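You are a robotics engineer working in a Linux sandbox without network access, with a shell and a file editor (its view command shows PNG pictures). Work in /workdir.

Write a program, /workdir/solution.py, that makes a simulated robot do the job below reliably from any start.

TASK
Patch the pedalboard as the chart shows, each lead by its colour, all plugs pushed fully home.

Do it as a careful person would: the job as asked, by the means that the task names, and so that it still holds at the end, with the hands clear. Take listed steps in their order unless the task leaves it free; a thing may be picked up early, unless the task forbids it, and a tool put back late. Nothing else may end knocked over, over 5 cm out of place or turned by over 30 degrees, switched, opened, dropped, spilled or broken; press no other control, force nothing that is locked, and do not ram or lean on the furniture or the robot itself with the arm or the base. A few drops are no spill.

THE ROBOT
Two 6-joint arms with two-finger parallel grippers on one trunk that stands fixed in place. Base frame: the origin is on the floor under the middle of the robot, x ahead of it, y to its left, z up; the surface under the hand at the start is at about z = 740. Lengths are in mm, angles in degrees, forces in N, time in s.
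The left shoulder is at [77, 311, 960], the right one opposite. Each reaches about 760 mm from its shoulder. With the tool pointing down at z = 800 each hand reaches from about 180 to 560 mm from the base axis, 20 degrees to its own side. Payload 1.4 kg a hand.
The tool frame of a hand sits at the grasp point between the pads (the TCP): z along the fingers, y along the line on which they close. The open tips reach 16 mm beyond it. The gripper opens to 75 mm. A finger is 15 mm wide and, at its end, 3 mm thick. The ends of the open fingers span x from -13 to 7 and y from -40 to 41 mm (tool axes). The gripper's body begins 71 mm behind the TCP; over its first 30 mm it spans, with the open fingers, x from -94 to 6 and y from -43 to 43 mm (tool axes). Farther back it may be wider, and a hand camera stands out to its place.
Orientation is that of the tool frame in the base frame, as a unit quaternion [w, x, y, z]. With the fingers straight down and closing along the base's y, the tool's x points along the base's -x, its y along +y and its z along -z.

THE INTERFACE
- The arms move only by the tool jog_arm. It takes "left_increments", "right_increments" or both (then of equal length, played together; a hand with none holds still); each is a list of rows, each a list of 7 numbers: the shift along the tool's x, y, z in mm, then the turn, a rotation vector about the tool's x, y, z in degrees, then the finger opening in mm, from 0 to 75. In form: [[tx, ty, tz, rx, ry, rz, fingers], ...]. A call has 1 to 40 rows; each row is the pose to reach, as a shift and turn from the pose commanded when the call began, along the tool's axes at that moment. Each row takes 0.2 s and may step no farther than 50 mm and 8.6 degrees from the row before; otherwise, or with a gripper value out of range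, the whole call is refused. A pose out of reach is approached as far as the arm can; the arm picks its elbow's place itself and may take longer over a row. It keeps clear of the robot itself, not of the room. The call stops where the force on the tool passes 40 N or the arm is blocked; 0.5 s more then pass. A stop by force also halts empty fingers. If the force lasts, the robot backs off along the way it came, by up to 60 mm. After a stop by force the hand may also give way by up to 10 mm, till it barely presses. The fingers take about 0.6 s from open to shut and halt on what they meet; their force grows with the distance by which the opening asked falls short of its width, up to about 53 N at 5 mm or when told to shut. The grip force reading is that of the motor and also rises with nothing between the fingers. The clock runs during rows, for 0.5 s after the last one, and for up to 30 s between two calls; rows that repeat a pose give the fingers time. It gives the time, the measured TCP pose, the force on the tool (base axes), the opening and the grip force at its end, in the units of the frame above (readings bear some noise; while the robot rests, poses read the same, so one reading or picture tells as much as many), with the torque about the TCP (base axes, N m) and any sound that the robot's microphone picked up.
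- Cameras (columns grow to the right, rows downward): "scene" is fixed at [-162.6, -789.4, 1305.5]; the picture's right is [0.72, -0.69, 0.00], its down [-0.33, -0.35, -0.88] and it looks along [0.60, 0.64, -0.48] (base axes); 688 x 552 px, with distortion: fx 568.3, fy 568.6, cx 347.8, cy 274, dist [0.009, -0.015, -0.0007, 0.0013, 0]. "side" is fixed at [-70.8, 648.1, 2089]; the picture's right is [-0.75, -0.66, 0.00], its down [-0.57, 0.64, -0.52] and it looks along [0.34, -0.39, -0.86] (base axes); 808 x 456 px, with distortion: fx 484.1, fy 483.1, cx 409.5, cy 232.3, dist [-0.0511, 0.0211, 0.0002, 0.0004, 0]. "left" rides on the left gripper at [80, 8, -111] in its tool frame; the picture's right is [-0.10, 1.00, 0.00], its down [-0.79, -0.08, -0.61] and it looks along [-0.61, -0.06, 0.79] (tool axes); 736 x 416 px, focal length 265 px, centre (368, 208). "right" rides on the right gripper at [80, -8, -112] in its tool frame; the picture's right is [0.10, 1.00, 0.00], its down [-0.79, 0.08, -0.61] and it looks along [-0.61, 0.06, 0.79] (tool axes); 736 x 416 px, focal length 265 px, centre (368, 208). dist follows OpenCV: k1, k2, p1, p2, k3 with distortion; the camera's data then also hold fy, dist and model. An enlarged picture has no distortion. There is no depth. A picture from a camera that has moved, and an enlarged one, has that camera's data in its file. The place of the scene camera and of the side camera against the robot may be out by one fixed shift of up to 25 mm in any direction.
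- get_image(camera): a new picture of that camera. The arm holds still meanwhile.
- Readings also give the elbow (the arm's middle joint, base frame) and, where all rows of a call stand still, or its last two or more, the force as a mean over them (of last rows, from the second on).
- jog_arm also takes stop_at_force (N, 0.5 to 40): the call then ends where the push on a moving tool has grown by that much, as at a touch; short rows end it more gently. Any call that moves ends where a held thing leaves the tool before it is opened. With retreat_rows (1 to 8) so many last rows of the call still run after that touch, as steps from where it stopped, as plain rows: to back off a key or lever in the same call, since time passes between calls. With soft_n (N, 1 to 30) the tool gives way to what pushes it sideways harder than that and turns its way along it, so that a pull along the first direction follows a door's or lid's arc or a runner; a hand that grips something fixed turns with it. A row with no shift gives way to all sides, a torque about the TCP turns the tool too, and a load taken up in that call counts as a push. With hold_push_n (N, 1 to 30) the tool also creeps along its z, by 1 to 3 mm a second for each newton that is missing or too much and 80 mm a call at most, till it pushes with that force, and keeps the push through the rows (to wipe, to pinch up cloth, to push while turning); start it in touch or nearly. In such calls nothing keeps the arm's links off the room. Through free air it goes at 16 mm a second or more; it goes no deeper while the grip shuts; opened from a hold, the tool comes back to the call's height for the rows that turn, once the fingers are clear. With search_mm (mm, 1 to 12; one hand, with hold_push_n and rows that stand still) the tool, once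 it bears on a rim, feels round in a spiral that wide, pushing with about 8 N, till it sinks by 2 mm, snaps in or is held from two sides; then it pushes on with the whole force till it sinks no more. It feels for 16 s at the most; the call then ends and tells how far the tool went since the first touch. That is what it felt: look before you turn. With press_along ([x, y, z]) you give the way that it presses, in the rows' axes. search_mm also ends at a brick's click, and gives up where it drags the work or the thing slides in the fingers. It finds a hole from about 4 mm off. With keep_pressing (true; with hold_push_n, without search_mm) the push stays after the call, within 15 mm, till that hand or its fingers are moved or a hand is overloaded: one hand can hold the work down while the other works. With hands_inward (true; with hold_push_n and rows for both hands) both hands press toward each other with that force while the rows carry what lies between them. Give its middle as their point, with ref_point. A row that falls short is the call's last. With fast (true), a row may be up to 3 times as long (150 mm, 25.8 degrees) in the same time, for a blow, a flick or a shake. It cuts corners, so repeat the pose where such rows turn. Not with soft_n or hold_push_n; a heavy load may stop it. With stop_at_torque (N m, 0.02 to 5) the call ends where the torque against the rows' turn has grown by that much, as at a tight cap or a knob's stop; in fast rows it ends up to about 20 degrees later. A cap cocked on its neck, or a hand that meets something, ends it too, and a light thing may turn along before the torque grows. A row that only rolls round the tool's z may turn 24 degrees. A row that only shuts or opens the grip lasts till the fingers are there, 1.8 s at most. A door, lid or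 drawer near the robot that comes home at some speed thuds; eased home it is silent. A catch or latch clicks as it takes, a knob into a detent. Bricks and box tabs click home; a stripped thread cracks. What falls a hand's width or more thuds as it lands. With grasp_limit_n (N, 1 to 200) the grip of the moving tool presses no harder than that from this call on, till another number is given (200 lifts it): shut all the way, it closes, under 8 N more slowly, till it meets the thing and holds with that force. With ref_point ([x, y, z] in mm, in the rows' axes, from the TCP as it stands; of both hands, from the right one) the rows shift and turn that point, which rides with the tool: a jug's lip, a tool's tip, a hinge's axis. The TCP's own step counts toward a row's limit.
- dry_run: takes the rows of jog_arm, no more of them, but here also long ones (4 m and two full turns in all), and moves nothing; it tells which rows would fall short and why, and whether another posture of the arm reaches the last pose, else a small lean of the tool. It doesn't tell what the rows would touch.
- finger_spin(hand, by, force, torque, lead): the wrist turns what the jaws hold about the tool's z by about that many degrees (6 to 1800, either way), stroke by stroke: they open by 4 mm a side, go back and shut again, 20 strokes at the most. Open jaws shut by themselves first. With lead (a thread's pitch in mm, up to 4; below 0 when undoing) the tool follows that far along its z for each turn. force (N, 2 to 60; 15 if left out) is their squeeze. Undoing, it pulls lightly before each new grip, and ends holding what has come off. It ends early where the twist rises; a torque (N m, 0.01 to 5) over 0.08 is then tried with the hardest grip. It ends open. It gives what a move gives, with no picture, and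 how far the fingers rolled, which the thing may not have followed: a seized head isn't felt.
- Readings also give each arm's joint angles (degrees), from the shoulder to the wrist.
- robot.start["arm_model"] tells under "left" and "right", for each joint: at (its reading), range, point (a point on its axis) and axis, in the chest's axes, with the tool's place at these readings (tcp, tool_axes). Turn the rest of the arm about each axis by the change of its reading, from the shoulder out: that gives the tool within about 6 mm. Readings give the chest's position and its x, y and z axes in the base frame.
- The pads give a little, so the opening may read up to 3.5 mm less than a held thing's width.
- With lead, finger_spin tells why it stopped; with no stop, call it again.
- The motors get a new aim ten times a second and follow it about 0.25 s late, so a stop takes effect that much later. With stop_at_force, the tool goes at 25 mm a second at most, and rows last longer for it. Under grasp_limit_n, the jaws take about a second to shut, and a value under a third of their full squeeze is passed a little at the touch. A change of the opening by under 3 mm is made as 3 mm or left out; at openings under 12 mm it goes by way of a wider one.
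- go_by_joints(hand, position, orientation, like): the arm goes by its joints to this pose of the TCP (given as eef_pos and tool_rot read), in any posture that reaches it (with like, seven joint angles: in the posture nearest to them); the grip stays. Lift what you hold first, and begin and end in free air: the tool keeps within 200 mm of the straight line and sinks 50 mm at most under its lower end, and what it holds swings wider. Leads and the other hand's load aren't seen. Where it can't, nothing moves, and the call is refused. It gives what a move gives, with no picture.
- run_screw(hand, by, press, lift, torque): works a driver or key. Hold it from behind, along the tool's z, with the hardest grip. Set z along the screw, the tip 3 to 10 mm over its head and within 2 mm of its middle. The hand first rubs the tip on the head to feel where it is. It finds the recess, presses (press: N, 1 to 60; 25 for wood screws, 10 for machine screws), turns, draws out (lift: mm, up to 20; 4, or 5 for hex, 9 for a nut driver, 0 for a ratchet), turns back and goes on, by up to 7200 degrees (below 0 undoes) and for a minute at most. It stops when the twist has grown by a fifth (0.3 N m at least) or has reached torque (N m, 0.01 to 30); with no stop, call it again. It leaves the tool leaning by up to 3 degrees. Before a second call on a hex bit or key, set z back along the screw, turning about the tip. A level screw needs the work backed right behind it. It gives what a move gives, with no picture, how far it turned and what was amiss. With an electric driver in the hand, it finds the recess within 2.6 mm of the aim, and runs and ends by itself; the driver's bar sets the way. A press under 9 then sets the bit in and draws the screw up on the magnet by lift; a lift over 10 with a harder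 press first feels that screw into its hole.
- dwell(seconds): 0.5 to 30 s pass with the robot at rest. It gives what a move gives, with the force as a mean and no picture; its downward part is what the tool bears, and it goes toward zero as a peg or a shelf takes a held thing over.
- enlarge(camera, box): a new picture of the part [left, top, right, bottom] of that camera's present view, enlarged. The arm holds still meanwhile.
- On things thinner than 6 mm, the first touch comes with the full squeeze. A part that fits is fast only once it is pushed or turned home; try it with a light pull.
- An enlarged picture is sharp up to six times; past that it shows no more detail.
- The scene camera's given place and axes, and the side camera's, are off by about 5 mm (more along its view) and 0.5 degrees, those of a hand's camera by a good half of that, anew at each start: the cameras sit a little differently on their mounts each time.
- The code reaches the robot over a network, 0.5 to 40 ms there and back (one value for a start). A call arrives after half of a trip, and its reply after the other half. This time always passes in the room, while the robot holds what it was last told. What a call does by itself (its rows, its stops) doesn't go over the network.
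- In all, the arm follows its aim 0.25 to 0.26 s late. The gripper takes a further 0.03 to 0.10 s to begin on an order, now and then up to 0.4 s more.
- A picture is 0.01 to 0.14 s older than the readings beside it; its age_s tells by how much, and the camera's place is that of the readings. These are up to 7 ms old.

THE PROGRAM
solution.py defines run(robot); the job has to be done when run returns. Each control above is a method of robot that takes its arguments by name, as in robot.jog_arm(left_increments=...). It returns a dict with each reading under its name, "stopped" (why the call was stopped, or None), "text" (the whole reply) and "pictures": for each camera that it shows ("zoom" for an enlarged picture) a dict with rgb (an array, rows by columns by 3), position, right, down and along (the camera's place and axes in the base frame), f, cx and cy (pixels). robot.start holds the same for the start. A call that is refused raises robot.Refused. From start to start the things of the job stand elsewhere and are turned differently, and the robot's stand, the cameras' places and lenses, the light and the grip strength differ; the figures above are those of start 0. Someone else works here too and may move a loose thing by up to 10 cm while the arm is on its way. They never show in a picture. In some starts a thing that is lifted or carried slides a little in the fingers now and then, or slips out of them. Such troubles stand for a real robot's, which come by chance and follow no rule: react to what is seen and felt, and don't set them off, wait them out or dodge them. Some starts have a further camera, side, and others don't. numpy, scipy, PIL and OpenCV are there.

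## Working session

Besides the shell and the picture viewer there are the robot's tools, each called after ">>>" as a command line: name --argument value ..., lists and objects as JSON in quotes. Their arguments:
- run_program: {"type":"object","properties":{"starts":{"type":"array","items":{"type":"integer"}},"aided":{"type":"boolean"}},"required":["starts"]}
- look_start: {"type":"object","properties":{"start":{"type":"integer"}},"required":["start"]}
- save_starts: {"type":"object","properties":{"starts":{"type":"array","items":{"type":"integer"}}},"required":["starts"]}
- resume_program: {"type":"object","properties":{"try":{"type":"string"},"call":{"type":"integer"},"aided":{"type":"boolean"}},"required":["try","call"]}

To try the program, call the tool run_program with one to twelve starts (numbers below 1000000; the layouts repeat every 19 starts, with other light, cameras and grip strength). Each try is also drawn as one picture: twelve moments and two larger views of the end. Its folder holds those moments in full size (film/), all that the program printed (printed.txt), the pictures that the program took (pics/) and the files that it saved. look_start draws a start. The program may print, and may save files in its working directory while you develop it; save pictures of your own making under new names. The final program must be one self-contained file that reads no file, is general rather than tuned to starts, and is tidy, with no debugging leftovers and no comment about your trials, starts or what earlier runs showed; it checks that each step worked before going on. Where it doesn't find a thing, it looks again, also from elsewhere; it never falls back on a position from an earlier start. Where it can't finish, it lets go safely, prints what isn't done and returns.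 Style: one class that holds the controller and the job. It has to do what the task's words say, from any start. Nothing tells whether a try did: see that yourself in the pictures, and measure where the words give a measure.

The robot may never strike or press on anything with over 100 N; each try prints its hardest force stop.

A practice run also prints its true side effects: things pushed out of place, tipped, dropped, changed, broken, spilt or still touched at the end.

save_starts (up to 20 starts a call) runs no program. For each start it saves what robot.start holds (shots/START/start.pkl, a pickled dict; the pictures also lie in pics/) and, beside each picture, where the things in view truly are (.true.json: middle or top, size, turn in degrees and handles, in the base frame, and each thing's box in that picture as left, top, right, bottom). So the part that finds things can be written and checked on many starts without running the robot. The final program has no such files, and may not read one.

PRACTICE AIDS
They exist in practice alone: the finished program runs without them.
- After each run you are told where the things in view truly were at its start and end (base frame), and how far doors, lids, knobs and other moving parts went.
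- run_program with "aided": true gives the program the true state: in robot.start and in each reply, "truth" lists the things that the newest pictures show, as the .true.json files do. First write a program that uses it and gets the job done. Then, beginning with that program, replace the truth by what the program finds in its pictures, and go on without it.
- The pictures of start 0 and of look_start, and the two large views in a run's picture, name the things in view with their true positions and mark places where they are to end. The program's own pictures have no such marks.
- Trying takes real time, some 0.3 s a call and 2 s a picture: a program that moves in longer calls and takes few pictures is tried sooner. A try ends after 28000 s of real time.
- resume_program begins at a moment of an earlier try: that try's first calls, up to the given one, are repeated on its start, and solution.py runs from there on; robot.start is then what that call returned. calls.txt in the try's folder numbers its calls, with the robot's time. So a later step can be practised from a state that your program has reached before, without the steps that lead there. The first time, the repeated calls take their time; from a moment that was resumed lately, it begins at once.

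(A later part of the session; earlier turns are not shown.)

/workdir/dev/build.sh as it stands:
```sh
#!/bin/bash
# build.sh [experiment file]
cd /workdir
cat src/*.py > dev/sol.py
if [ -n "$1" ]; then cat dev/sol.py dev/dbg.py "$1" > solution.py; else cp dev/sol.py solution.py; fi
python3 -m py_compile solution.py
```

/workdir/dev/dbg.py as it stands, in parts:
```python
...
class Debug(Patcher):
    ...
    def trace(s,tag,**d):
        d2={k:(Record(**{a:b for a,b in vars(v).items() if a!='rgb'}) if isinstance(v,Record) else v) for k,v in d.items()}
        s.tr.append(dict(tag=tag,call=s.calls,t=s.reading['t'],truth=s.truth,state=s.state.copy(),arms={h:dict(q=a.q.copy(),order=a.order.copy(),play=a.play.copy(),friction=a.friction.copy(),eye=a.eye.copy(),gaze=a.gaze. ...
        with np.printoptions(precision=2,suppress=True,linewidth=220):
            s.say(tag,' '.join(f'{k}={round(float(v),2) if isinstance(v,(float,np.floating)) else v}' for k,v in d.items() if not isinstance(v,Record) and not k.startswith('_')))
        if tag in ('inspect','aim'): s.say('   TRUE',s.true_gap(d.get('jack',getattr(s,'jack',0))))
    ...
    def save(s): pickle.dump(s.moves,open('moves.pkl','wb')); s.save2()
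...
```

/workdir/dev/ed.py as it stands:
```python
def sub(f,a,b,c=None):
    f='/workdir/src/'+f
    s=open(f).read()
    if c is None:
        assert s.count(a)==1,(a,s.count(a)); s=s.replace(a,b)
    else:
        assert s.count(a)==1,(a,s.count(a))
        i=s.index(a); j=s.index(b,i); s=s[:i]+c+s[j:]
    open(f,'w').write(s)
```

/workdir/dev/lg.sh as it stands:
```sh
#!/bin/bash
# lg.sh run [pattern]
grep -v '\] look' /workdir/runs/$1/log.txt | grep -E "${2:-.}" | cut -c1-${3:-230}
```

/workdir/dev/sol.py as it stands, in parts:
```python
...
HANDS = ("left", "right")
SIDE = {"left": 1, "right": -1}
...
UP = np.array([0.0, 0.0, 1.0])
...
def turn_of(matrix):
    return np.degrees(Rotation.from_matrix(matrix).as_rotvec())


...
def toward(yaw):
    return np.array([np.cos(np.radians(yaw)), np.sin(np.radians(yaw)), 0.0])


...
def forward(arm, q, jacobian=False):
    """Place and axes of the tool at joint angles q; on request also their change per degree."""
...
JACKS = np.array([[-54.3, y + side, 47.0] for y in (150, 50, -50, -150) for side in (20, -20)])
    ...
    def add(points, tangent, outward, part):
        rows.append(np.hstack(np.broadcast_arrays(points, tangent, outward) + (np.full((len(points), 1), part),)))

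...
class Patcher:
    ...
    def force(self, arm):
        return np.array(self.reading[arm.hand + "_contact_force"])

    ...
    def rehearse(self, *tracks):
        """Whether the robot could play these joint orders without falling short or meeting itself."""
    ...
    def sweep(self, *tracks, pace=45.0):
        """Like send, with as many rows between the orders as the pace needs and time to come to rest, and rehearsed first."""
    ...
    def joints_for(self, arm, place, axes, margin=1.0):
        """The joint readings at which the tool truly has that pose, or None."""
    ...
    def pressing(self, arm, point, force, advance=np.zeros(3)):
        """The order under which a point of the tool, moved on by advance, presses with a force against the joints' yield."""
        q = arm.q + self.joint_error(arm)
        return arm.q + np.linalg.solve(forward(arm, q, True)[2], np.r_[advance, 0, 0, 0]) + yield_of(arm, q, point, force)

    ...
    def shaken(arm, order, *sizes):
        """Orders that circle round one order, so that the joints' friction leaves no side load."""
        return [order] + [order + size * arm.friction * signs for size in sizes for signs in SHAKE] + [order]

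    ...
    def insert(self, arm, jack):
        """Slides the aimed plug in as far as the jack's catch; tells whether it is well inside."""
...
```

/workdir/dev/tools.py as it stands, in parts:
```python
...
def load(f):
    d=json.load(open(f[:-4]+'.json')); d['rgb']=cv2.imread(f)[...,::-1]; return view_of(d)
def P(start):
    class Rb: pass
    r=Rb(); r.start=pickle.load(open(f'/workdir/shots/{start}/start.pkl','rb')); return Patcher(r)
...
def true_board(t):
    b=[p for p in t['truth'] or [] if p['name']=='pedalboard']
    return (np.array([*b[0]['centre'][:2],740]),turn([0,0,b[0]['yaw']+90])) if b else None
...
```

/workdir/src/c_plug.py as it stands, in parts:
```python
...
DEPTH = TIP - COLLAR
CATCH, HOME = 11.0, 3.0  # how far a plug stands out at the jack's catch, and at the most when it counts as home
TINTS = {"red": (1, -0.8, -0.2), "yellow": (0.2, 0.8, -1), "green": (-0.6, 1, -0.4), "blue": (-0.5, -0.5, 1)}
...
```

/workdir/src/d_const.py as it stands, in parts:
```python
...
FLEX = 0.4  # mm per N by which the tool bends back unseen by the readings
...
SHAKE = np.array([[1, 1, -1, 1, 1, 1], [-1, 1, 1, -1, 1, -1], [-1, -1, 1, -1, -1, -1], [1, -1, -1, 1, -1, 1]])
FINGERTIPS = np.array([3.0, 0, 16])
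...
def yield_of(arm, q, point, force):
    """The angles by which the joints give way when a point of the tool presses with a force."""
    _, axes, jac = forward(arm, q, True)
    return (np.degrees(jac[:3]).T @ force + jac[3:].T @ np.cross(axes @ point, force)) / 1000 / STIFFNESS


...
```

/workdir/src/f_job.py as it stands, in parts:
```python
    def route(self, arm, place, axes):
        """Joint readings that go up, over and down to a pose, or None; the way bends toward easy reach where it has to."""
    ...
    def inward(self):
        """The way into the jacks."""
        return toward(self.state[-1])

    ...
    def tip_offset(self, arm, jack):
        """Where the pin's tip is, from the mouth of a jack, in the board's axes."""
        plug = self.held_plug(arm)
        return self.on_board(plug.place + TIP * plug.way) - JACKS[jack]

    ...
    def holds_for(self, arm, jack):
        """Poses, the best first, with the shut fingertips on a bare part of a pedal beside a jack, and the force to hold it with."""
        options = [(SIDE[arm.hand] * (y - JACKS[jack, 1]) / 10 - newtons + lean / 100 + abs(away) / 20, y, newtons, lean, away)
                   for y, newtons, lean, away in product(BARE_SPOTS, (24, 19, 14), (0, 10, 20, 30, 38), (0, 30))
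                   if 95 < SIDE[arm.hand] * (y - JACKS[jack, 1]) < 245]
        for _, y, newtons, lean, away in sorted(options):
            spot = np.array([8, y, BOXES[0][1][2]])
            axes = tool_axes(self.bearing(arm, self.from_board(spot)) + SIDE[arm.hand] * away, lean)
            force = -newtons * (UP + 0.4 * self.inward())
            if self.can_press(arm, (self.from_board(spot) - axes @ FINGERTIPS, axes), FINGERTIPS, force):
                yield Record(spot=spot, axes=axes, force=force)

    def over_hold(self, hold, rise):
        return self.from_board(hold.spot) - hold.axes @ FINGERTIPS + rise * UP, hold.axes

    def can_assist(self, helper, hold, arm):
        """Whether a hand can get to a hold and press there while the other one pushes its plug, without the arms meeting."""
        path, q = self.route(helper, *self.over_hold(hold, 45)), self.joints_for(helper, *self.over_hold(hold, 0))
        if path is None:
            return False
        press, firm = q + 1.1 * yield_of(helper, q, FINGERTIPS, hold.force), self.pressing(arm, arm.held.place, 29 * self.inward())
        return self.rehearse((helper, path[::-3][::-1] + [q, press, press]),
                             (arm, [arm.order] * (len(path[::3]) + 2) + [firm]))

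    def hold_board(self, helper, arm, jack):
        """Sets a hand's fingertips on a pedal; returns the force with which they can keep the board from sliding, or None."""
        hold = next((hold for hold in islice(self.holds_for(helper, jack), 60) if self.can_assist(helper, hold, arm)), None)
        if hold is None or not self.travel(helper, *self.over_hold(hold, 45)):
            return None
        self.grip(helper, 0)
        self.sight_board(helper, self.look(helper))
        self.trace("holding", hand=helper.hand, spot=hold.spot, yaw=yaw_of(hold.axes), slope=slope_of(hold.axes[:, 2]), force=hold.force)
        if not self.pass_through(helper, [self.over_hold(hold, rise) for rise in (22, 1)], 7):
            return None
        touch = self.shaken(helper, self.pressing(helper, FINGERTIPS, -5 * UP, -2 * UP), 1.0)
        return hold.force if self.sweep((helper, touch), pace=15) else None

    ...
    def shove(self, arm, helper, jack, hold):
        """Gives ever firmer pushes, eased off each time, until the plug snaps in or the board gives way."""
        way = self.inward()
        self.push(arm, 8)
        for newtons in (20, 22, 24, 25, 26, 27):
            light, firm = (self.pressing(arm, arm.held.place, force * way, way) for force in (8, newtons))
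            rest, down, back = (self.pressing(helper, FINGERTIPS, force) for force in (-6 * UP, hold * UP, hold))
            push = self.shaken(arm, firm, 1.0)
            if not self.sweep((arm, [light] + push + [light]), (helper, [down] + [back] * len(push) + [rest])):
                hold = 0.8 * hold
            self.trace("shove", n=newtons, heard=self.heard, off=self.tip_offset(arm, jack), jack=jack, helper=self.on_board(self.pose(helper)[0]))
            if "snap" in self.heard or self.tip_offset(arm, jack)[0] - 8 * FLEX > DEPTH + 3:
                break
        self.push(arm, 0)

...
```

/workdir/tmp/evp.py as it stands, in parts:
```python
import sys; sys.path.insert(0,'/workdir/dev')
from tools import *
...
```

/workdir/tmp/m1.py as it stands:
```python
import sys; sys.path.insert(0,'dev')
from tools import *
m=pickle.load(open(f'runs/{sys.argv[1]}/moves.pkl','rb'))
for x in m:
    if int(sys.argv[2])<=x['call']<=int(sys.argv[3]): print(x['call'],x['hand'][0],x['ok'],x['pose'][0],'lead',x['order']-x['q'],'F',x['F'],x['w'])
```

```bash
cd /workdir && dev/lg.sh 033_start2 '^\[17(0[0-9]|1[0-7])\]' 250 | grep -v "board\|settle"; dev/lg.sh 033_start16 '^\[18(3[3-9]|4[0-8])\]' 250 | grep -v "board\|settle"; python3 tmp/m1.py 033_start2 1700 1716; cat > tmp/sum.py <<'E'
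import sys,re,glob
for r in sorted(glob.glob(f'/workdir/runs/{sys.argv[1]}_*')):
    out=[]
    for l in open(r+'/log.txt'):
        n=re.match(r'\[(\d+)\] (.*)',l)
        if not n: continue
        c,t=n.groups()
        def g(k): 
            m=re.search(k+r'=(\S+)',t); return m.group(1) if m else ''
        if t.startswith('SNAP locate'): out.append(f"\n   {c}:L-{t.split(chr(39))[3][0]}")
        elif t.startswith('plan'): out.append(f"plan({g('hand')[0]},{g('lean')},j{g('jack')})")
        elif t.startswith('picked'): out.append(f"pick{'+' if g('sense')=='1' else '-'}w{float(g('w')):.0f}{'P' if g('pinned')=='True' else ''}")
        elif t.startswith('lay '): out.append('lay')
        elif t.startswith('stage'): out.append('stage')
        elif t.startswith('tug '): out.append('TUG')
        elif t.startswith('tugging'): out.append('w'+g('w'))
        elif t.startswith('SNAP push_home'): out.append(f'{c}:PH'+t[-2])
        elif t.startswith('SNAP drive_home'): out.append('D'+t.split("'")[3][0])
        elif t.startswith('aim'): out.append('a') if out[-1][-1]!='a' else out.append(out.pop()+'a')
        elif t.startswith('enter'): out.append('e') if out[-1][-1]!='e' else out.append(out.pop()+'e')
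        elif t.startswith('shove'): out.append(g('n')+('!' if 'snap' in t else ''))
        elif t.startswith('inspect'): out.append(f"j{g('jack')}={float(g('gap')):.0f}"+('?' if float(g('share'))<.35 else ''))
        elif t.startswith('stop'): out.append(f'{c}:STOP')
        elif t.startswith('held back'): out.append(f'{c}:HELD')
        elif t.startswith('no way'): out.append('noway')
        elif t.startswith('refused'): out.append(f'{c}:REFUSED')
        elif t.startswith('examine found=None'): out.append('x')
        elif t.startswith('guess'): out.append('guess')
        elif t.startswith('located'): out.append(f"n{t.count('array')}")
        elif t.startswith('NOTE') and 'snap' not in t: out.append(f'{c}:'+t[5:40])
    print('==',r.split('/')[-1],' '.join(out))
E
python3 tmp/sum.py 033
```

```text
[1701] SNAP drive_home {'hand': 'right', 'jack': 6}
[1708] holding hand=left spot=[  8.  -30.   75.1] yaw=-41.65 slope=-70.0 force=[ -9.33   2.25 -24.  ]
[1716] rehearsal text=left hand would fall short: row 5.. (row 5: the arm would meet the other arm; short by 27.0 mm and 6.0 degrees; another posture of the arm reaches the last pose)
[1716] shove n=20 heard= off=[17.3   0.43  0.32] jack=6 helper=[  8.15 -26.72  92.21]
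[1717] rehearsal text=left hand would fall short: row 4.. (row 4: the arm would meet the other arm; short by 9.0 mm and 2.0 degrees; another posture of the arm reaches the last pose)
[1717] shove n=22 heard= off=[17.3   0.43  0.32] jack=6 helper=[  8.15 -26.72  92.21]
[1833] SNAP drive_home {'hand': 'right', 'jack': 7}
[1839] holding hand=left spot=[  8.  -70.   75.1] yaw=-45.24 slope=-70.0 force=[ -9.52  -1.24 -24.  ]
[1847] rehearsal text=left hand would fall short: row 6.. (row 6: the arm would meet the other arm; short by 12.0 mm and 2.0 degrees; another posture of the arm reaches the last pose)
[1847] shove n=20 heard= off=[17.41 -0.99  1.37] jack=7 helper=[  7.77 -67.57  89.93]
[1848] rehearsal text=left hand would fall short: row 4.. (row 4: the arm would meet the other arm; short by 8.0 mm and 2.0 degrees; another posture of the arm reaches the last pose)
[1848] shove n=22 heard= off=[17.41 -0.99  1.37] jack=7 helper=[  7.77 -67.57  89.93]
1700 r True [ 344.06 -134.2   792.07] lead [ 0.17  0.46  0.34 -1.06 -0.56 -0.78] F [-2.1 -1.   2.3] 26.8
1701 r True [ 343.87 -133.74  792.05] lead [ 0.09  0.46  0.3  -0.97 -0.63 -0.76] F [-1.5 -1.5  2.4] 12.9
1706 l True [464.46 -57.32 882.25] lead [ 0.27  1.47 -0.72  0.52 -0.61 -0.36] F [-10.8  10.4  -2.7] 75.0
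1707 l True [464.42 -57.54 882.28] lead [ 0.25  1.44 -0.65  0.5  -0.61 -0.36] F [-8.   8.1 -1.2] 0.0
1711 l True [467.03 -59.2  837.16] lead [ 0.14  1.21  1.69 -1.35 -0.4  -0.01] F [0.4 0.  3.2] 0.0
1713 l True [466.18 -57.42 831.82] lead [ 0.05  1.34  1.45  0.64 -0.14  0.01] F [-0.1 -0.5  4.1] 0.0
1715 r True [ 345.48 -133.97  792.11] lead [-1.22 -0.56 -1.48 -5.39  5.15 -0.37] F [-7.1  0.4 -3.2] 12.9
== 033_start0 guess 
   49:L-b n2 pick-w13 lay 
   92:L-b n2 plan(l,24,j5) pick+w13 aaa eee Dl j5=12 301:PH5 j5=14 Dr 20 22 24 25 26 27! j5=1 
   361:L-b n1 plan(l,14,j1) pick+w13 aa eee Dl 20! j1=-0 
   509:L-y n2 pick-w13 lay 
   559:L-y n2 plan(r,24,j3) pick+w13 aa eee Dr 20 22! j3=-0 
   675:L-y n1 plan(r,24,j6) pick+w13 aa eee Dr 20 22 24 25! j6=-0 
   781:L-g n2 pick-w13 lay 
   831:L-g n2 plan(r,24,j4) pick+w13 aaaa eee Dr 20 22 24 25 26! j4=-1 
   961:L-g n1 plan(r,24,j7) pick+w13 aa eee Dr 20 22 24 25! j7=-1 
   1078:L-r x n2 pick-w13 lay 
   1132:L-r n2 plan(l,24,j2) pick+w13 aaaa eee Dl 20! j2=-0 
   1258:L-r n1 plan(l,14,j0) pick+w13 aa eee Dl 20 22 24! j0=-1 j0=-1 j1=-1 j2=-0 j3=-0 j4=-0 j5=-0 j6=-0 j7=-0
== 033_start12 guess 
   51:L-b n2 pick-w13 lay 
   106:L-b n2 plan(l,18,j1) pick+w13 aaa eee Dl 20! j1=-1 
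   269:L-b n1 plan(r,30,j5) pick+w12 stage guess 
   369:L-b n1 
   374:L-r n2 pick-w13 lay 
   426:L-r n2 pick-w13 lay 
   467:L-r n2 plan(l,24,j2) pick+w12 aa eee Dl 20 22! j2=-1 
   606:L-r n1 plan(l,24,j0) pick+w13 aaaa eee Dl 20 22! j0=-1 
   765:L-b n1 plan(r,24,j5) pick+w13 aa eee Dr j5=12 854:PH5 j5=13 Dr 20 22 24 25 26! j5=0 
   912:L-y n2 pick-w13 lay 
   958:L-y n2 plan(r,24,j3) pick+w12 aaa eee Dr 20 22 24 25 26 27 j3=13 1087:PH3 j3=13 Dl 20 22! j3=1 
   1180:L-y n1 plan(r,24,j6) pick+w12 aaaa eee Dr j6=14 1289:PH6 j6=15 Dr 20 22 24 25 26 1332:STOP 27 j6=11 1347:PH6 j6=11 Dr 20 22 24 25 26! j6=1 
   1403:L-g n2 x pick-w13 lay 1448:HELD stage 
   1460:L-g n2 plan(r,24,j7) x 
   1478:L-g n2 plan(r,30,j7) x 
   1513:L-g n2 plan(r,18,j7) x pick+w12 aa eee Dr 20 22! j7=-1 
   1629:L-g n1 x 
   1656:L-g n1 x 
   1671:L-g n1 pick-w13 stage 
   1712:L-g n1 plan(r,24,j4) x pick+w12 aaa eee Dr 20 22 24 25 26 27 j4=12 1826:PH4 j4=14 Dr 20 22 24 25 26! j4=-0 j0=-0 j1=-0 j2=-1 j3=-1 j4=-1 j5=-0 j6=-0 j7=-1
== 033_start14 guess 
   49:L-b n2 pick-w13 lay 
   96:L-b n2 plan(l,24,j5) pick+w13 aa eee Dl 20 22 24 25 26 27 j5=12 194:PH5 j5=13 Dr 20 22 24! j5=0 
   254:L-b n1 plan(l,24,j1) pick+w13 aaa eee Dl 20 22 24! j1=-1 
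   361:L-y n2 pick-w13 lay 
   414:L-y n2 plan(r,24,j6) pick+w13 aa eee Dr 20 22 24 25 26 27! j6=-1 
   530:L-y n1 plan(r,24,j3) pick+w13 aaa eee Dr 20 22! j3=-1 
   673:L-g n2 plan(r,14,j4) pick+w13 aa eee Dr 20! j4=-1 
   835:L-g n1 plan(r,24,j7) pick+w13 aaa eee Dr 20 22 24! j7=-1 
   952:L-r n2 pick-w13 lay 
   1002:L-r n2 plan(l,24,j2) pick+w13 aa eee Dl 20 22 24! j2=-1 
   1113:L-r n1 plan(l,24,j0) pick+w13 aa eee Dl 20 22 24! j0=-1 j0=-1 j1=-0 j2=-0 j3=-0 j4=-0 j5=-0 j6=-0 j7=-1
== 033_start15 guess 
   49:L-b n2 pick-w13 lay 
   94:L-b n2 plan(r,24,j5) pick+w12 aaa eee Dr 20 22! j5=-0 
   212:L-b n1 plan(r,30,j1) pick+w13 aa eee Dr j1=13 291:PH1 j1=13 Dl 20 22 24 25 26 27! j1=-0 
   353:L-y n2 x 
   378:L-y n2 pick-w13 lay 
   420:L-y n2 plan(r,24,j3) pick+w13 aa eee Dr 20 22! j3=-0 
   530:L-y n1 plan(r,24,j6) pick+w13 aa eee Dr 20 22! j6=-0 
   632:L-g n2 pick-w13 lay 
   684:L-g n2 plan(r,24,j7) pick+w13 aa eee Dr 20 22 24! j7=-0 
   787:L-g n1 plan(r,24,j4) pick+w13 aa eee Dr 20 22! j4=-0 
   910:L-r n2 pick-w13 lay 
   955:L-r n2 plan(l,24,j2) pick+w13 aaaa eee Dl 20 22! j2=-0 
   1079:L-r n1 plan(l,24,j0) pick+w13 aa eee Dl 20 22 24! j0=-1 j0=-1 j1=-0 j2=-1 j3=-0 j4=-1 j5=-1 j6=-1 j7=-0
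== 033_start16 guess 
   49:L-b n2 pick-w13 lay 
   96:L-b n2 plan(l,24,j5) pick+w13 aa eee Dl j5=12 278:PH5 j5=13 Dr 20 22 24 25 26 326:STOP 27 j5=2 
   341:L-b noway noway n1 plan(r,18,j1) pick+w13 aa eee Dr j1=13 431:PH1 j1=13 Dl 20 480:STOP 22 24 25 26 27 j1=3 499:PH1 j1=3 Dl 20 22 24 25 26 27 j1=3 
   557:L-y n2 pick-w13 lay 
   601:L-y n2 plan(r,18,j3) pick+w13 aaa eee Dr 20 22! j3=-0 
   720:L-y n1 plan(r,14,j6) pick+w13 aaa eee Dr 20 22 24! j6=-1 
   865:L-g n2 pick-w13 lay 
   913:L-g n2 plan(r,24,j4) pick+w13 aaa eee Dr 20 22! j4=-0 
   1026:L-g n1 plan(r,24,j7) pick+w13 aa eee Dr 20 22 24 25 26 27 j7=12 1129:PH7 j7=13 Dr 20 22 24 25 26 27 j7=13 1179:PH7 j7=13 Dr 20 22 24 25 26 27 j7=13 
   1227:L-r n2 pick-w13 lay 
   1285:L-r n2 plan(l,24,j2) pick+w13 aa eee Dl 20 22! j2=-0 
   1403:L-r n1 plan(r,18,j0) pick+w13 aa eee Dr j0=13 1480:PH0 j0=13 Dl 20 22 24! j0=-1 j0=-1 j1=3 j2=-0 j3=-0 j4=-1 j5=2 j6=-0 j7=12 1576:PH1 j1=4 Dl 20! j1=0 1624:PH7 j7=13 Dr 20 22 24 25 26 27 j7=13 1680:PH7 j7=13 Dr 20 22 24 25 26 27 j7=14 j0=-0 j1=-0 j2=-0 j3=-0 j4=-1 j5=2 j6=-0 j7=12 1762:PH7 j7=13 Dr 20 22 24 25 26 27 j7=13 1817:PH7 j7=13 Dr 20 22 24 25 26 27 j7=14 j0=-0 j1=-0 j2=-0 j3=-0 j4=-1 j5=2 j6=-0 j7=12
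== 033_start2 guess 
   53:L-b n2 pick-w13 lay 
   94:L-b n2 plan(l,24,j5) pick+w13 145:HELD aa eee Dl 20 22 24! j5=-0 
   234:L-b n1 plan(l,24,j1) pick+w13 aaa eee Dl 336:STOP 20 22 24 25 26 27 j1=10 356:PH1 j1=11 Dl 20 22 24 25 26! j1=-0 
   418:L-y n2 pick-w13 lay 
   466:L-y n2 plan(r,24,j3) pick+w13 aaa eee Dr 20 22! j3=-0 
   608:L-y n1 plan(l,18,j6) pick+w13 aa eee Dl j6=13 694:PH6 j6=14 Dr 20 22 24 25 26 27 j6=14 750:PH6 j6=14 Dr 20 22 24 25 26 27 j6=13 
   802:L-g n2 pick-w13 lay 
   844:L-g n2 plan(r,24,j4) pick+w13 aa eee Dr 20 22! j4=-1 
   971:L-g n1 plan(r,18,j7) pick+w13 aa eee Dr 20 22! j7=-1 
   1070:L-r n2 pick-w13 lay 
   1126:L-r n2 plan(l,24,j2) pick+w13 aaa eee Dl 20 22! j2=-0 
   1242:L-r n1 plan(l,24,j0) pick+w13 aaaa eee Dl 20 22 24 25 26 27 j0=12 1363:PH0 j0=12 Dl 1392:HELD j0=12 1399:PH0 j0=12 Dl 20 22 24 25 26 1440:STOP 27 j0=7 j0=7 j1=0 j2=-0 j3=-0 j4=-0 j5=-0 j6=12 j7=-0 1487:PH6 j6=13 Dr 20 22 24 25 26 27 j6=13 1544:PH6 j6=13 Dr 20 22 24 25 26 27 j6=13 1594:PH0 j0=7 Dl 20 22 24! j0=1 j0=-0 j1=0 j2=-0 j3=-0 j4=-0 j5=-0 j6=12 j7=-0 1681:PH6 j6=13 Dr 20 22 24 25 26 27 j6=13 1734:PH6 j6=13 Dr 20 22 24 25 26 27 j6=12 j0=-0 j1=0 j2=-0 j3=-0 j4=-0 j5=-0 j6=11 j7=-0
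== 033_start3 guess 
   54:L-b n2 pick-w13 lay 
   97:L-b n2 pick-w13 lay 
   143:L-b n2 plan(l,24,j5) pick+w13 179:HELD 186:HELD 198:HELD 210:HELD stage guess 
   226:L-b n2 plan(l,24,j1) pick+w13 aa eee Dl 20 22 24 25 26 27 j1=13 342:PH1 j1=13 Dl 20 22 24 25 26 27 j1=10 402:PH1 j1=10 Dl 20 22 24! j1=0 
   454:L-b n1 pick-w13 stage 
   499:L-b n1 plan(r,18,j5) pick+w13 aaa eee Dr 20 22 24! j5=0 
   632:L-y n2 pick-w13 lay 
   682:L-y n2 plan(r,24,j3) pick+w13 aa eee Dr 20 22 24 25 26 27! j3=-0 
   805:L-y n1 plan(r,24,j6) pick+w13 aa eee Dr 20 22 915:STOP 24 919:STOP 25 923:STOP 26 27 j6=5 940:PH6 j6=6 Dr 20 22 24 25 26 27 j6=6 998:PH6 j6=6 Dr 20 22 24! j6=1 
   1050:L-g n2 pick-w13 lay 
   1100:L-g n2 plan(r,24,j4) pick+w13 aa eee Dr 20 22! j4=0 
   1198:L-g n1 plan(r,24,j7) pick+w13 aaa eee Dr 20 22 1298:STOP 24 25! j7=0 
   1315:L-r n2 pick-w0 
   1355:L-r n2 pick-w13 lay 
   1402:L-r n2 plan(l,24,j2) pick+w13 aa eee Dl 20 22! j2=-0 
   1516:L-r n1 plan(l,24,j0) pick+w13 aa eee Dl 20 22! j0=-1 j0=-1 j1=-0 j2=-0 j3=-0 j4=-1 j5=-0 j6=-0 j7=-0
== 033_start7 guess 
   49:L-b n2 pick-w13 lay 
   94:L-b n2 plan(l,24,j5) pick+w12 aaa eee Dl 20 22! j5=-0 
   206:L-b n1 pick-w13 stage 
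   256:L-b n1 plan(l,30,j1) pick+w13 aaaa eee Dl 20 22 24 25! j1=-1 
   368:L-y n2 pick-w13 lay 
   414:L-y n2 plan(r,24,j6) pick+w13 aa eee Dr 20 22! j6=-0 
   543:L-y n1 plan(l,24,j3) pick+w12 aa eee Dl 20 22 651:STOP 24 655:STOP 25 659:STOP 26 663:STOP 27 j3=5 678:PH3 j3=5 Dl 20 22! j3=0 
   734:L-g n2 pick-w13 lay 
   786:L-g n2 plan(r,24,j7) pick+w13 aaa eee Dr 20 22! j7=-0 
   922:L-g n1 plan(l,24,j4) pick+w13 aaaa eee Dl 20 22 24 1058:STOP 25 26 27 j4=9 1075:PH4 j4=8 Dr 20 22 24! j4=0 
   1154:L-r n2 x 
   1174:L-r n2 pick-w13 lay 
   1222:L-r n2 plan(l,24,j2) pick+w13 aaa eee aa eee Dl 20 22 24 1366:STOP 25! j2=-1 
   1381:L-r n1 plan(l,24,j0) pick+w13 aaa eee Dl 20 22! j0=-1 j0=-1 j1=-1 j2=-1 j3=-0 j4=-0 j5=-0 j6=-0 j7=-0
```

```bash
cd /workdir && grep -h "\] stop" runs/033*/log.txt | cut -c1-200; cat > tmp/m4.py <<'E'
import sys; sys.path.insert(0,'dev')
from tools import *
rows=[]
for r in sorted(glob.glob('runs/033_*')):
    tr=pickle.load(open(r+'/trace.pkl','rb')); snapped=set(); b0=None
    for t in tr:
        if t['tag']=='shove' and 'snap' in t['heard']: snapped.add(t['jack'])
        if t['tag']=='inspect' and t['share']>.35: rows.append((t['jack'] in snapped,t['gap'],t['share']))
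        b=true_board(t)
        if b is not None:
            b0=b0 or b; b1=b
    print(r,'board moved',b1[0]-b0[0],turn_of(b1[1]@b0[1].T)[2])
rows=np.array(rows)
print('snapped',np.sort(rows[rows[:,0]==1,1])[[0,1,2,5,-20,-10,-6,-5,-4,-3,-2,-1]], 'not',np.sort(rows[rows[:,0]==0,1])[:12], 'min share',np.sort(rows[:,2])[:8])
E
python3 tmp/m4.py
```

```text
[1332] stop text=stopped in row 11 (right hand): the arm was blocked; the commanded pose is now the measured one
[326] stop text=stopped in row 10 (right hand): the arm was blocked; the commanded pose is now the measured one
[350] no way start=[424.32  10.11 879.38] stop=[210.71 288.84 900.  ]
[355] no way start=[424.32  10.11 879.38] stop=[210.71 288.84 900.  ]
[480] stop text=out of reach, approached as far as the arm can: row 15 (row 15: the arm would meet the other arm; short by 12.0 mm and 3.0 degrees)
[336] stop text=stopped in row 7 (left hand): the arm was blocked; the commanded pose is now the measured one
[1440] stop text=stopped in row 11 (left hand): the arm was blocked; the commanded pose is now the measured one
[915] stop text=stopped in row 10 (right hand): the arm was blocked; the commanded pose is now the measured one
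[919] stop text=stopped in row 11 (right hand): the arm was blocked; the commanded pose is now the measured one
[923] stop text=stopped in row 10 (right hand): the arm was blocked; the commanded pose is now the measured one
[1298] stop text=stopped in row 11 (right hand): the arm was blocked; the commanded pose is now the measured one
[651] stop text=stopped in row 10 (left hand): the arm was blocked; the commanded pose is now the measured one
[655] stop text=stopped in row 11 (left hand): the arm was blocked; the commanded pose is now the measured one
[659] stop text=stopped in row 10 (left hand): the arm was blocked; the commanded pose is now the measured one
[663] stop text=stopped in row 10 (left hand): the arm was blocked; the commanded pose is now the measured one
[1058] stop text=stopped in row 10 (left hand): the arm was blocked; the commanded pose is now the measured one
[1366] stop text=stopped in row 10 (left hand): the arm was blocked; the commanded pose is now the measured one
runs/033_start0 board moved [7. 0. 0.] 0.0
runs/033_start12 board moved [7. 1. 0.] 1.0000000000000002
runs/033_start14 board moved [8. 1. 0.] 0.0
runs/033_start15 board moved [7. 1. 0.] 0.0
runs/033_start16 board moved [8. 0. 0.] 0.0
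runs/033_start2 board moved [ 7. -2.  0.] 0.0
runs/033_start3 board moved [26. -2.  0.] 3.0
runs/033_start7 board moved [ 9. -1.  0.] 0.0
snapped [-1.09 -0.99 -0.97 -0.94 -0.06  0.19  0.41  0.54  0.62  0.72  0.93  0.97] not [1.72 1.89 1.95 2.04 3.1  3.13 3.35 3.48 3.59 5.08 5.27 5.33] min share [0.44 0.47 0.49 0.51 0.53 0.53 0.54 0.56]
```

```bash
cd /workdir && cat > tmp/m3.py <<'E'
import sys; sys.path.insert(0,'dev')
from tools import *
rows=[]
for r in sorted(glob.glob('runs/033_*')):
    tr=pickle.load(open(r+'/trace.pkl','rb')); p=P(int(r.split('start')[1])%19); stop=None; reh=None
    for t in tr:
        if t['tag']=='holding': hold=t
        if t['tag']=='stop': stop=t
        if t['tag']=='rehearsal': reh=t
        if t['tag']=='shove':
            if reh and reh['call']==t['call']: continue
            h=[h for h in HANDS if h!=hold['hand']][0]
            a=p.arms[h]; q=t['arms'][h]['q']; way=toward(t['state'][-1])
            y=yield_of(a,q,np.array([0,0,11.]),t['n']*way)
            (p0,A0),(p1,A1)=forward(a,q),forward(a,q+y)
            st=stop is not None and t['call']-stop['call']<4 and 'blocked' in stop['text']
            rows.append((np.linalg.norm(p1-p0),f"{r[9:]} {t['call']} j{t['jack']} {h[0]} n{t['n']} {np.linalg.norm(p1-p0):4.0f}mm {np.linalg.norm(turn_of(A1@A0.T)):3.0f}deg {np.round(y[:5]).astype(int)} q {np.round(q[:5]).astype(int)} depth {t['off'][0]:.0f} {'STOP' if st else ''} {t['heard'][7:]}",st))
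rows.sort(key=lambda x:x[0])
for i,x in enumerate(rows):
    if x[2] or x[0]>203 or i%14==0: print(x[1])
E
python3 tmp/m3.py
```

```text
start16 1611 j1 l n20  104mm  24deg [ -4  -1  -3 -13  14] q [ 48  17 138  -3 122] depth 31  snap
start3 381 j1 l n22  129mm  28deg [ -4  -2  -4 -17  14] q [ 44  24 128  -4 118] depth 20  
start15 1064 j2 l n20  138mm  27deg [ -6  -1  -3 -16  16] q [ 49  57  61  44 109] depth 23  
start15 334 j1 l n24  145mm  30deg [ -6  -2  -4 -17  16] q [ 49  40  98  12 120] depth 20  
start15 1175 j0 l n22  152mm  32deg [ -5  -2  -4 -20  15] q [ 41  40  92  27 107] depth 22  
start14 660 j3 r n22  157mm  32deg [ -6  -2  -4 -20  15] q [ 47  55  64  39 108] depth 33  snap
start0 1059 j7 r n20  161mm  32deg [ -1  -2  -6 -24   6] q [ 21  16 132   3  99] depth 23  
start2 338 j1 l n20  164mm  33deg [ -2  -2  -6 -24   6] q [ 32  25 119  10  98] depth 20 STOP 
start7 719 j3 l n20  165mm  31deg [ -1  -3  -6 -23   1] q [ 20  25 131 -16  98] depth 28  
start2 221 j5 l n24  171mm  35deg [ -5  -2  -5 -22  16] q [ 56  43  88  26 107] depth 34  snap
start2 1432 j0 l n22  176mm  34deg [ -1  -3  -6 -24   4] q [ 26  20 137 -18  97] depth 20  
start7 721 j3 l n22  181mm  34deg [ -1  -3  -7 -25   2] q [ 20  25 131 -16  98] depth 30  snap
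start16 328 j5 r n27  183mm  38deg [ -3  -3  -7 -26  11] q [ 41  16 143 -15 112] depth 25 STOP 
start7 351 j1 l n22  187mm  36deg [  1  -3  -6 -27  -3] q [  3  25 123   2  88] depth 22  
start12 1386 j6 r n24  192mm  37deg [  0  -3  -7 -27  -1] q [  6  19 139 -21  86] depth 20  
start16 852 j6 r n24  199mm  41deg [ -2  -3  -7 -30   7] q [ 25  21 124  19  97] depth 34  snap
start3 917 j6 r n24  201mm  40deg [ -1  -3  -7 -30   6] q [ 19  22 124  12  97] depth 23 STOP 
start12 899 j5 r n26  204mm  39deg [ -1  -3  -8 -28   2] q [ 17  19 139 -24  93] depth 30  snap
start3 981 j6 r n25  204mm  39deg [ -1  -3  -7 -29   3] q [ 18  21 135 -14  99] depth 26  
start15 774 j7 r n24  205mm  40deg [  1  -3  -7 -30  -3] q [ -4  26 119   8  87] depth 34  snap
start12 1390 j6 r n26  205mm  39deg [  0  -3  -8 -28  -1] q [  7  20 138 -23  86] depth 30  snap
start7 653 j3 l n24  205mm  41deg [ -1  -3  -7 -31   2] q [ 19  27 117  11  96] depth 19 STOP 
start7 1364 j2 l n24  206mm  41deg [  0  -3  -7 -31   0] q [ 12  28 115  10  92] depth 30  
start12 1330 j6 r n26  207mm  40deg [  0  -3  -8 -29  -1] q [  7  18 140 -22  86] depth 19  
start2 1438 j0 l n26  207mm  40deg [ -1  -3  -8 -29   5] q [ 26  21 136 -18  97] depth 22  
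start7 1060 j4 l n25  207mm  41deg [ -2  -3  -7 -31   6] q [ 28  29 113  14 100] depth 22 STOP 
start3 1300 j7 r n24  208mm  41deg [  0  -3  -7 -31   0] q [ 10  26 119  11  91] depth 22 STOP 
start14 517 j6 r n27  209mm  43deg [ -4  -3  -7 -30  12] q [ 31  34 104  17 102] depth 33  snap
start3 921 j6 r n25  209mm  42deg [ -1  -3  -7 -31   6] q [ 20  22 124  12  97] depth 23 STOP 
start7 355 j1 l n25  211mm  41deg [  1  -3  -7 -30  -4] q [  3  26 122   0  88] depth 33  snap
start3 983 j6 r n26  212mm  41deg [ -1  -3  -8 -30   3] q [ 18  22 135 -15  99] depth 28  
start7 657 j3 l n25  214mm  42deg [ -1  -3  -7 -32   3] q [ 19  27 117  11  96] depth 20 STOP 
start7 1368 j2 l n25  215mm  42deg [  0  -3  -7 -32   0] q [ 12  28 115  10  92] depth 30 STOP snap
start2 1442 j0 l n27  215mm  41deg [ -1  -3  -8 -30   5] q [ 26  21 136 -18  97] depth 23 STOP 
start12 1334 j6 r n27  215mm  41deg [  0  -3  -8 -30  -1] q [  6  18 140 -22  86] depth 18 STOP 
start3 1302 j7 r n25  216mm  42deg [  0  -3  -7 -32   0] q [ 10  26 119   8  91] depth 34  snap
start3 925 j6 r n26  218mm  44deg [ -1  -3  -8 -33   6] q [ 19  22 124  12  97] depth 23 STOP 
start3 985 j6 r n27  220mm  42deg [ -1  -3  -8 -31   3] q [ 18  22 135 -15  98] depth 31  
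start3 927 j6 r n27  222mm  44deg [ -1  -3  -8 -33   5] q [ 19  22 124   6 100] depth 47  
start7 661 j3 l n26  222mm  44deg [ -1  -3  -8 -33   3] q [ 19  27 117  11  96] depth 20 STOP 
start7 665 j3 l n27  231mm  46deg [ -1  -3  -8 -34   3] q [ 19  28 116  10  96] depth 24 STOP 
```

```bash
cd /workdir && dev/lg.sh 033_start3 '^\[(2[89][0-9]|3[0-9][0-9]|4[0-5][0-9]|89[0-9]|9[0-9][0-9]|10[0-5][0-9])\]' 200 | grep -E "holding|shove|TRUE|stop|rehears|SNAP" | sed 's/ way=.*//; s/array//; s/hand would fall short//' | cut -c1-150
```

```text
[283]    TRUE ([478.0, -53.0, 789.0], -86.0, [(([-42.9,   0.1,  -1. ]), 90, -86.0)])
[293]    TRUE ([478.0, -53.0, 789.0], -86.0, [(([-35.9,  -0.4,  -1. ]), 91, -87.0)])
[309] SNAP drive_home {'hand': 'left', 'jack': 1}
[316] holding hand=right spot=[ 8.  30.  75.1] yaw=33.92 slope=-70.0 force=[ -9.56  -0.85 -24.  ]
[324] rehearsal text=left : row 14.. (row 14: the arm would meet the other arm; short by 12.0 mm and 3.0 degrees; another posture of the arm reaches t
[324] shove n=20 heard= off=[19.55  3.6   0.53] jack=1 helper=[ 9.45 28.96 92.44]
[325] rehearsal text=left : row 12.. (row 12: the arm would meet the other arm; short by 14.0 mm and 3.0 degrees; another posture of the arm reaches t
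[325] shove n=22 heard= off=[19.55  3.6   0.53] jack=1 helper=[ 9.45 28.96 92.44]
[326] rehearsal text=left : row 14 (row 14: the arm would meet the other arm; short by 20.0 mm and 4.0 degrees; another posture of the arm reaches the
[326] shove n=24 heard= off=[19.55  3.6   0.53] jack=1 helper=[ 9.45 28.96 92.44]
[327] rehearsal text=left : row 13 (row 13: the arm would meet the other arm; short by 21.0 mm and 4.0 degrees; another posture of the arm reaches the
[327] shove n=25 heard= off=[19.55  3.6   0.53] jack=1 helper=[ 9.45 28.96 92.44]
[328] rehearsal text=left : row 2.. (row 2: the arm would meet the other arm; short by 4.0 mm and 1.0 degrees; another posture of the arm reaches the 
[328] shove n=26 heard= off=[19.55  3.6   0.53] jack=1 helper=[ 9.45 28.96 92.44]
[329] rehearsal text=left : row 3.. (row 3: the arm would meet the other arm; short by 30.0 mm and 7.0 degrees; another posture of the arm reaches the
[329] shove n=27 heard= off=[19.55  3.6   0.53] jack=1 helper=[ 9.45 28.96 92.44]
[342]    TRUE ([479.0, -53.0, 789.0], -86.0, [(([-16.8,   0.3,  -1. ]), 91, -86.0)])
[342] SNAP push_home {'jack': 1}
[350]    TRUE ([479.0, -53.0, 789.0], -86.0, [(([-16.8,   0.3,  -1. ]), 91, -86.0)])
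[364] SNAP drive_home {'hand': 'left', 'jack': 1}
[370] holding hand=right spot=[ 8.  30.  75.1] yaw=34.07 slope=-70.0 force=[ -9.56  -0.89 -24.  ]
[379] shove n=20 heard= off=[19.13  1.45  0.79] jack=1 helper=[ 4.95 29.14 92.74]
[381] shove n=22 heard= off=[19.85  1.61  0.89] jack=1 helper=[ 5.26 29.34 92.62]
[383] shove n=24 heard= off=[20.47  1.72  0.83] jack=1 helper=[ 5.6  28.85 92.27]
[385] shove n=25 heard= off=[20.81  1.72  1.08] jack=1 helper=[ 5.76 28.97 91.97]
[387] shove n=26 heard= off=[21.32  1.83  0.8 ] jack=1 helper=[ 6.06 28.88 92.01]
[389] shove n=27 heard= off=[22.05  1.81  0.92] jack=1 helper=[ 6.07 29.38 91.95]
[402]    TRUE ([480.0, -53.0, 789.0], -87.0, [(([-16.1,  -1.1,   0. ]), 91, -86.0)])
[402] SNAP push_home {'jack': 1}
[410]    TRUE ([480.0, -53.0, 789.0], -87.0, [(([-16.1,  -1.1,   0. ]), 91, -86.0)])
[422] SNAP drive_home {'hand': 'left', 'jack': 1}
[428] holding hand=right spot=[ 8.  30.  75.1] yaw=33.98 slope=-70.0 force=[ -9.56  -0.85 -24.  ]
[437] shove n=20 heard= off=[20.48  0.52  1.31] jack=1 helper=[ 6.53 27.   92.09]
[439] shove n=22 heard= off=[26.98  0.3   2.41] jack=1 helper=[ 6.7  26.97 92.14]
[441] shove n=24 heard=heard: snap off=[30.68  0.89  2.82] jack=1 helper=[ 6.54 27.44 92.24]
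[454]    TRUE ([480.0, -53.0, 789.0], -87.0, [(([-5. , -0.7,  0. ]), 91, -86.0)])
[454] SNAP locate {'colour': 'blue'}
[896] SNAP drive_home {'hand': 'right', 'jack': 6}
[902] holding hand=left spot=[  8.  -30.   75.1] yaw=-40.36 slope=-60.0 force=[ -7.57  -0.62 -19.  ]
[911] shove n=20 heard= off=[23.63 -1.64  3.23] jack=6 helper=[  1.51 -26.76  91.7 ]
[913] shove n=22 heard= off=[24.66 -1.53  3.15] jack=6 helper=[  1.15 -27.15  91.57]
[915] stop text=stopped in row 10 (right hand): the arm was blocked; the commanded pose is now the measured one
[917] shove n=24 heard= off=[22.53 -0.87  2.21] jack=6 helper=[  2.15 -27.18  93.67]
[919] stop text=stopped in row 11 (right hand): the arm was blocked; the commanded pose is now the measured one
[921] shove n=25 heard= off=[22.57 -1.21  2.21] jack=6 helper=[  2.38 -27.24  93.65]
[923] stop text=stopped in row 10 (right hand): the arm was blocked; the commanded pose is now the measured one
[925] shove n=26 heard= off=[22.95 -1.37  2.44] jack=6 helper=[  2.5  -26.99  93.63]
[927] shove n=27 heard= off=[46.76 -7.32 13.27] jack=6 helper=[  7.5  -28.84  93.03]
[940]    TRUE ([498.0, -55.0, 789.0], -83.0, [(([-15.1,  -0.5,   0. ]), 90, 97.0)])
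[940] SNAP push_home {'jack': 6}
[948]    TRUE ([498.0, -55.0, 789.0], -83.0, [(([-15.1,  -0.5,   0. ]), 90, 97.0)])
[960] SNAP drive_home {'hand': 'right', 'jack': 6}
[966] holding hand=left spot=[  8.  -30.   75.1] yaw=-39.6 slope=-60.0 force=[ -7.55  -0.89 -19.  ]
[975] shove n=20 heard= off=[25.05 -1.21  1.66] jack=6 helper=[  0.53 -25.29  91.17]
[977] shove n=22 heard= off=[25.74 -1.28  1.77] jack=6 helper=[  0.14 -25.86  91.03]
[979] shove n=24 heard= off=[26.12 -1.54  1.95] jack=6 helper=[  0.15 -25.89  90.75]
[981] shove n=25 heard= off=[26.43 -1.33  2.17] jack=6 helper=[ -0.01 -26.2   91.06]
[983] shove n=26 heard= off=[28.12 -1.53  2.17] jack=6 helper=[  0.27 -26.12  91.12]
[985] shove n=27 heard= off=[30.79 -1.36  2.21] jack=6 helper=[  0.22 -26.62  91.11]
[998]    TRUE ([500.0, -55.0, 789.0], -83.0, [(([-10. ,  -0.1,   0. ]), 91, 97.0)])
[998] SNAP push_home {'jack': 6}
[1006]    TRUE ([500.0, -55.0, 789.0], -83.0, [(([-10. ,  -0.1,   0. ]), 91, 97.0)])
[1018] SNAP drive_home {'hand': 'right', 'jack': 6}
[1024] holding hand=left spot=[  8.  -30.   75.1] yaw=-39.28 slope=-60.0 force=[ -7.52  -1.12 -19.  ]
[1033] shove n=20 heard= off=[26.4  -1.01  0.91] jack=6 helper=[  0.73 -26.11  89.97]
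[1035] shove n=22 heard= off=[28.04 -1.2   1.37] jack=6 helper=[  0.86 -25.86  89.75]
[1037] shove n=24 heard=heard: snap off=[29.88 -0.98  1.63] jack=6 helper=[  0.61 -26.51  89.71]
[1050]    TRUE ([500.0, -55.0, 789.0], -83.0, [(([-4. ,  0.1,  0. ]), 91, 98.0)])
[1050] SNAP locate {'colour': 'green'}
```

```bash
cd /workdir && cat > tmp/e1.py <<'E'
import sys; sys.path.insert(0,'/workdir/dev')
from ed import sub
sub('f_job.py','if 95 < SIDE[arm.hand] * (y - JACKS[jack, 1]) < 245]','if SIDE[arm.hand] * (y - JACKS[jack, 1]) > 95]')
sub('f_job.py','    def can_assist(self','    def hold_board(','''    def can_assist(self, helper, hold, arm):
        """Whether a hand can get to a hold and press there while the other one pushes its plug, without the arms meeting."""
        q, firm = self.joints_for(helper, *self.over_hold(hold, 0)), self.pressing(arm, arm.held.place, 27 * self.inward())
        stages = [q + yield_of(helper, q, FINGERTIPS, force) for force in (0 * UP, hold.force * UP, hold.force)]
        pushes = [arm.order] + self.shaken(arm, firm, 2.0)
        pairs = [(stage, push) for stage in stages for push in pushes]
        if not self.rehearse((helper, [stages[0] - [0, 25, 0, 0, 0, 0]] + [stage for stage, _ in pairs]),
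                             (arm, [arm.order] + [push for _, push in pairs])):
            return False
        return self.route(helper, *self.over_hold(hold, 45)) is not None

''')
sub('f_job.py','islice(self.holds_for(helper, jack), 60)','self.holds_for(helper, jack)')
sub('c_plug.py','CATCH, HOME = 11.0, 3.0','CATCH, HOME = 11.0, 1.3')
sub('f_job.py','''            if not self.sweep((arm, [light] + push + [light]), (helper, [down] + [back] * len(push) + [rest])):
                hold = 0.8 * hold
''','''            self.sweep((arm, [light] + push + [light]), (helper, [down] + [back] * len(push) + [rest]))
''')
E
python3 tmp/e1.py
cat > tmp/x3.py <<'E'
class X(Debug):
    def shove(s,arm,helper,jack,hold):
        way=s.inward(); s.push(arm,8); rng=np.random.default_rng(s.calls)
        last=s.tip_offset(arm,jack)[0]; n=16.
        for k in range(26):
            b=np.array([0,0,0,rng.choice([-6,-3,0,3,6]),rng.choice([-3,0,3]),rng.choice([-2,0,2])],float); fz=rng.choice([-3,0,3])
            y=yield_of(arm,arm.q,arm.held.place,way); sg=np.where(y<0,-1,1)
            light=s.pressing(arm,arm.held.place,8*way,way); firm=s.pressing(arm,arm.held.place,n*way+fz*UP,way)+b*sg
            rest,down,back=(s.pressing(helper,FINGERTIPS,f) for f in (-6*UP,hold*UP,hold))
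            push=[firm]+[firm+arm.friction*sn*[1,1,1,.5,.5,.5] for sn in SHAKE]+[firm]
            ok=s.sweep((arm,[light]+push+[light]),(helper,[down]+[back]*len(push)+[rest]))
            off=s.tip_offset(arm,jack)
            s.trace('shove',n=n,heard=s.heard,off=off,jack=jack,b=b[3:],fz=fz,gain=off[0]-last,ok=ok,y=y*n,hand=arm.hand,F=s.force(arm))
            if 'snap' in s.heard or off[0]-8*FLEX>DEPTH+4: break
            if off[0]-last<1.5: n=min(n+.5,26.)
            last=off[0]
        s.push(arm,0)
def run(robot):
    d=X(robot); d.cap=2100
    try: d.run()
    finally: d.save()
E
dev/build.sh tmp/x3.py
```

```text
(no output)
```

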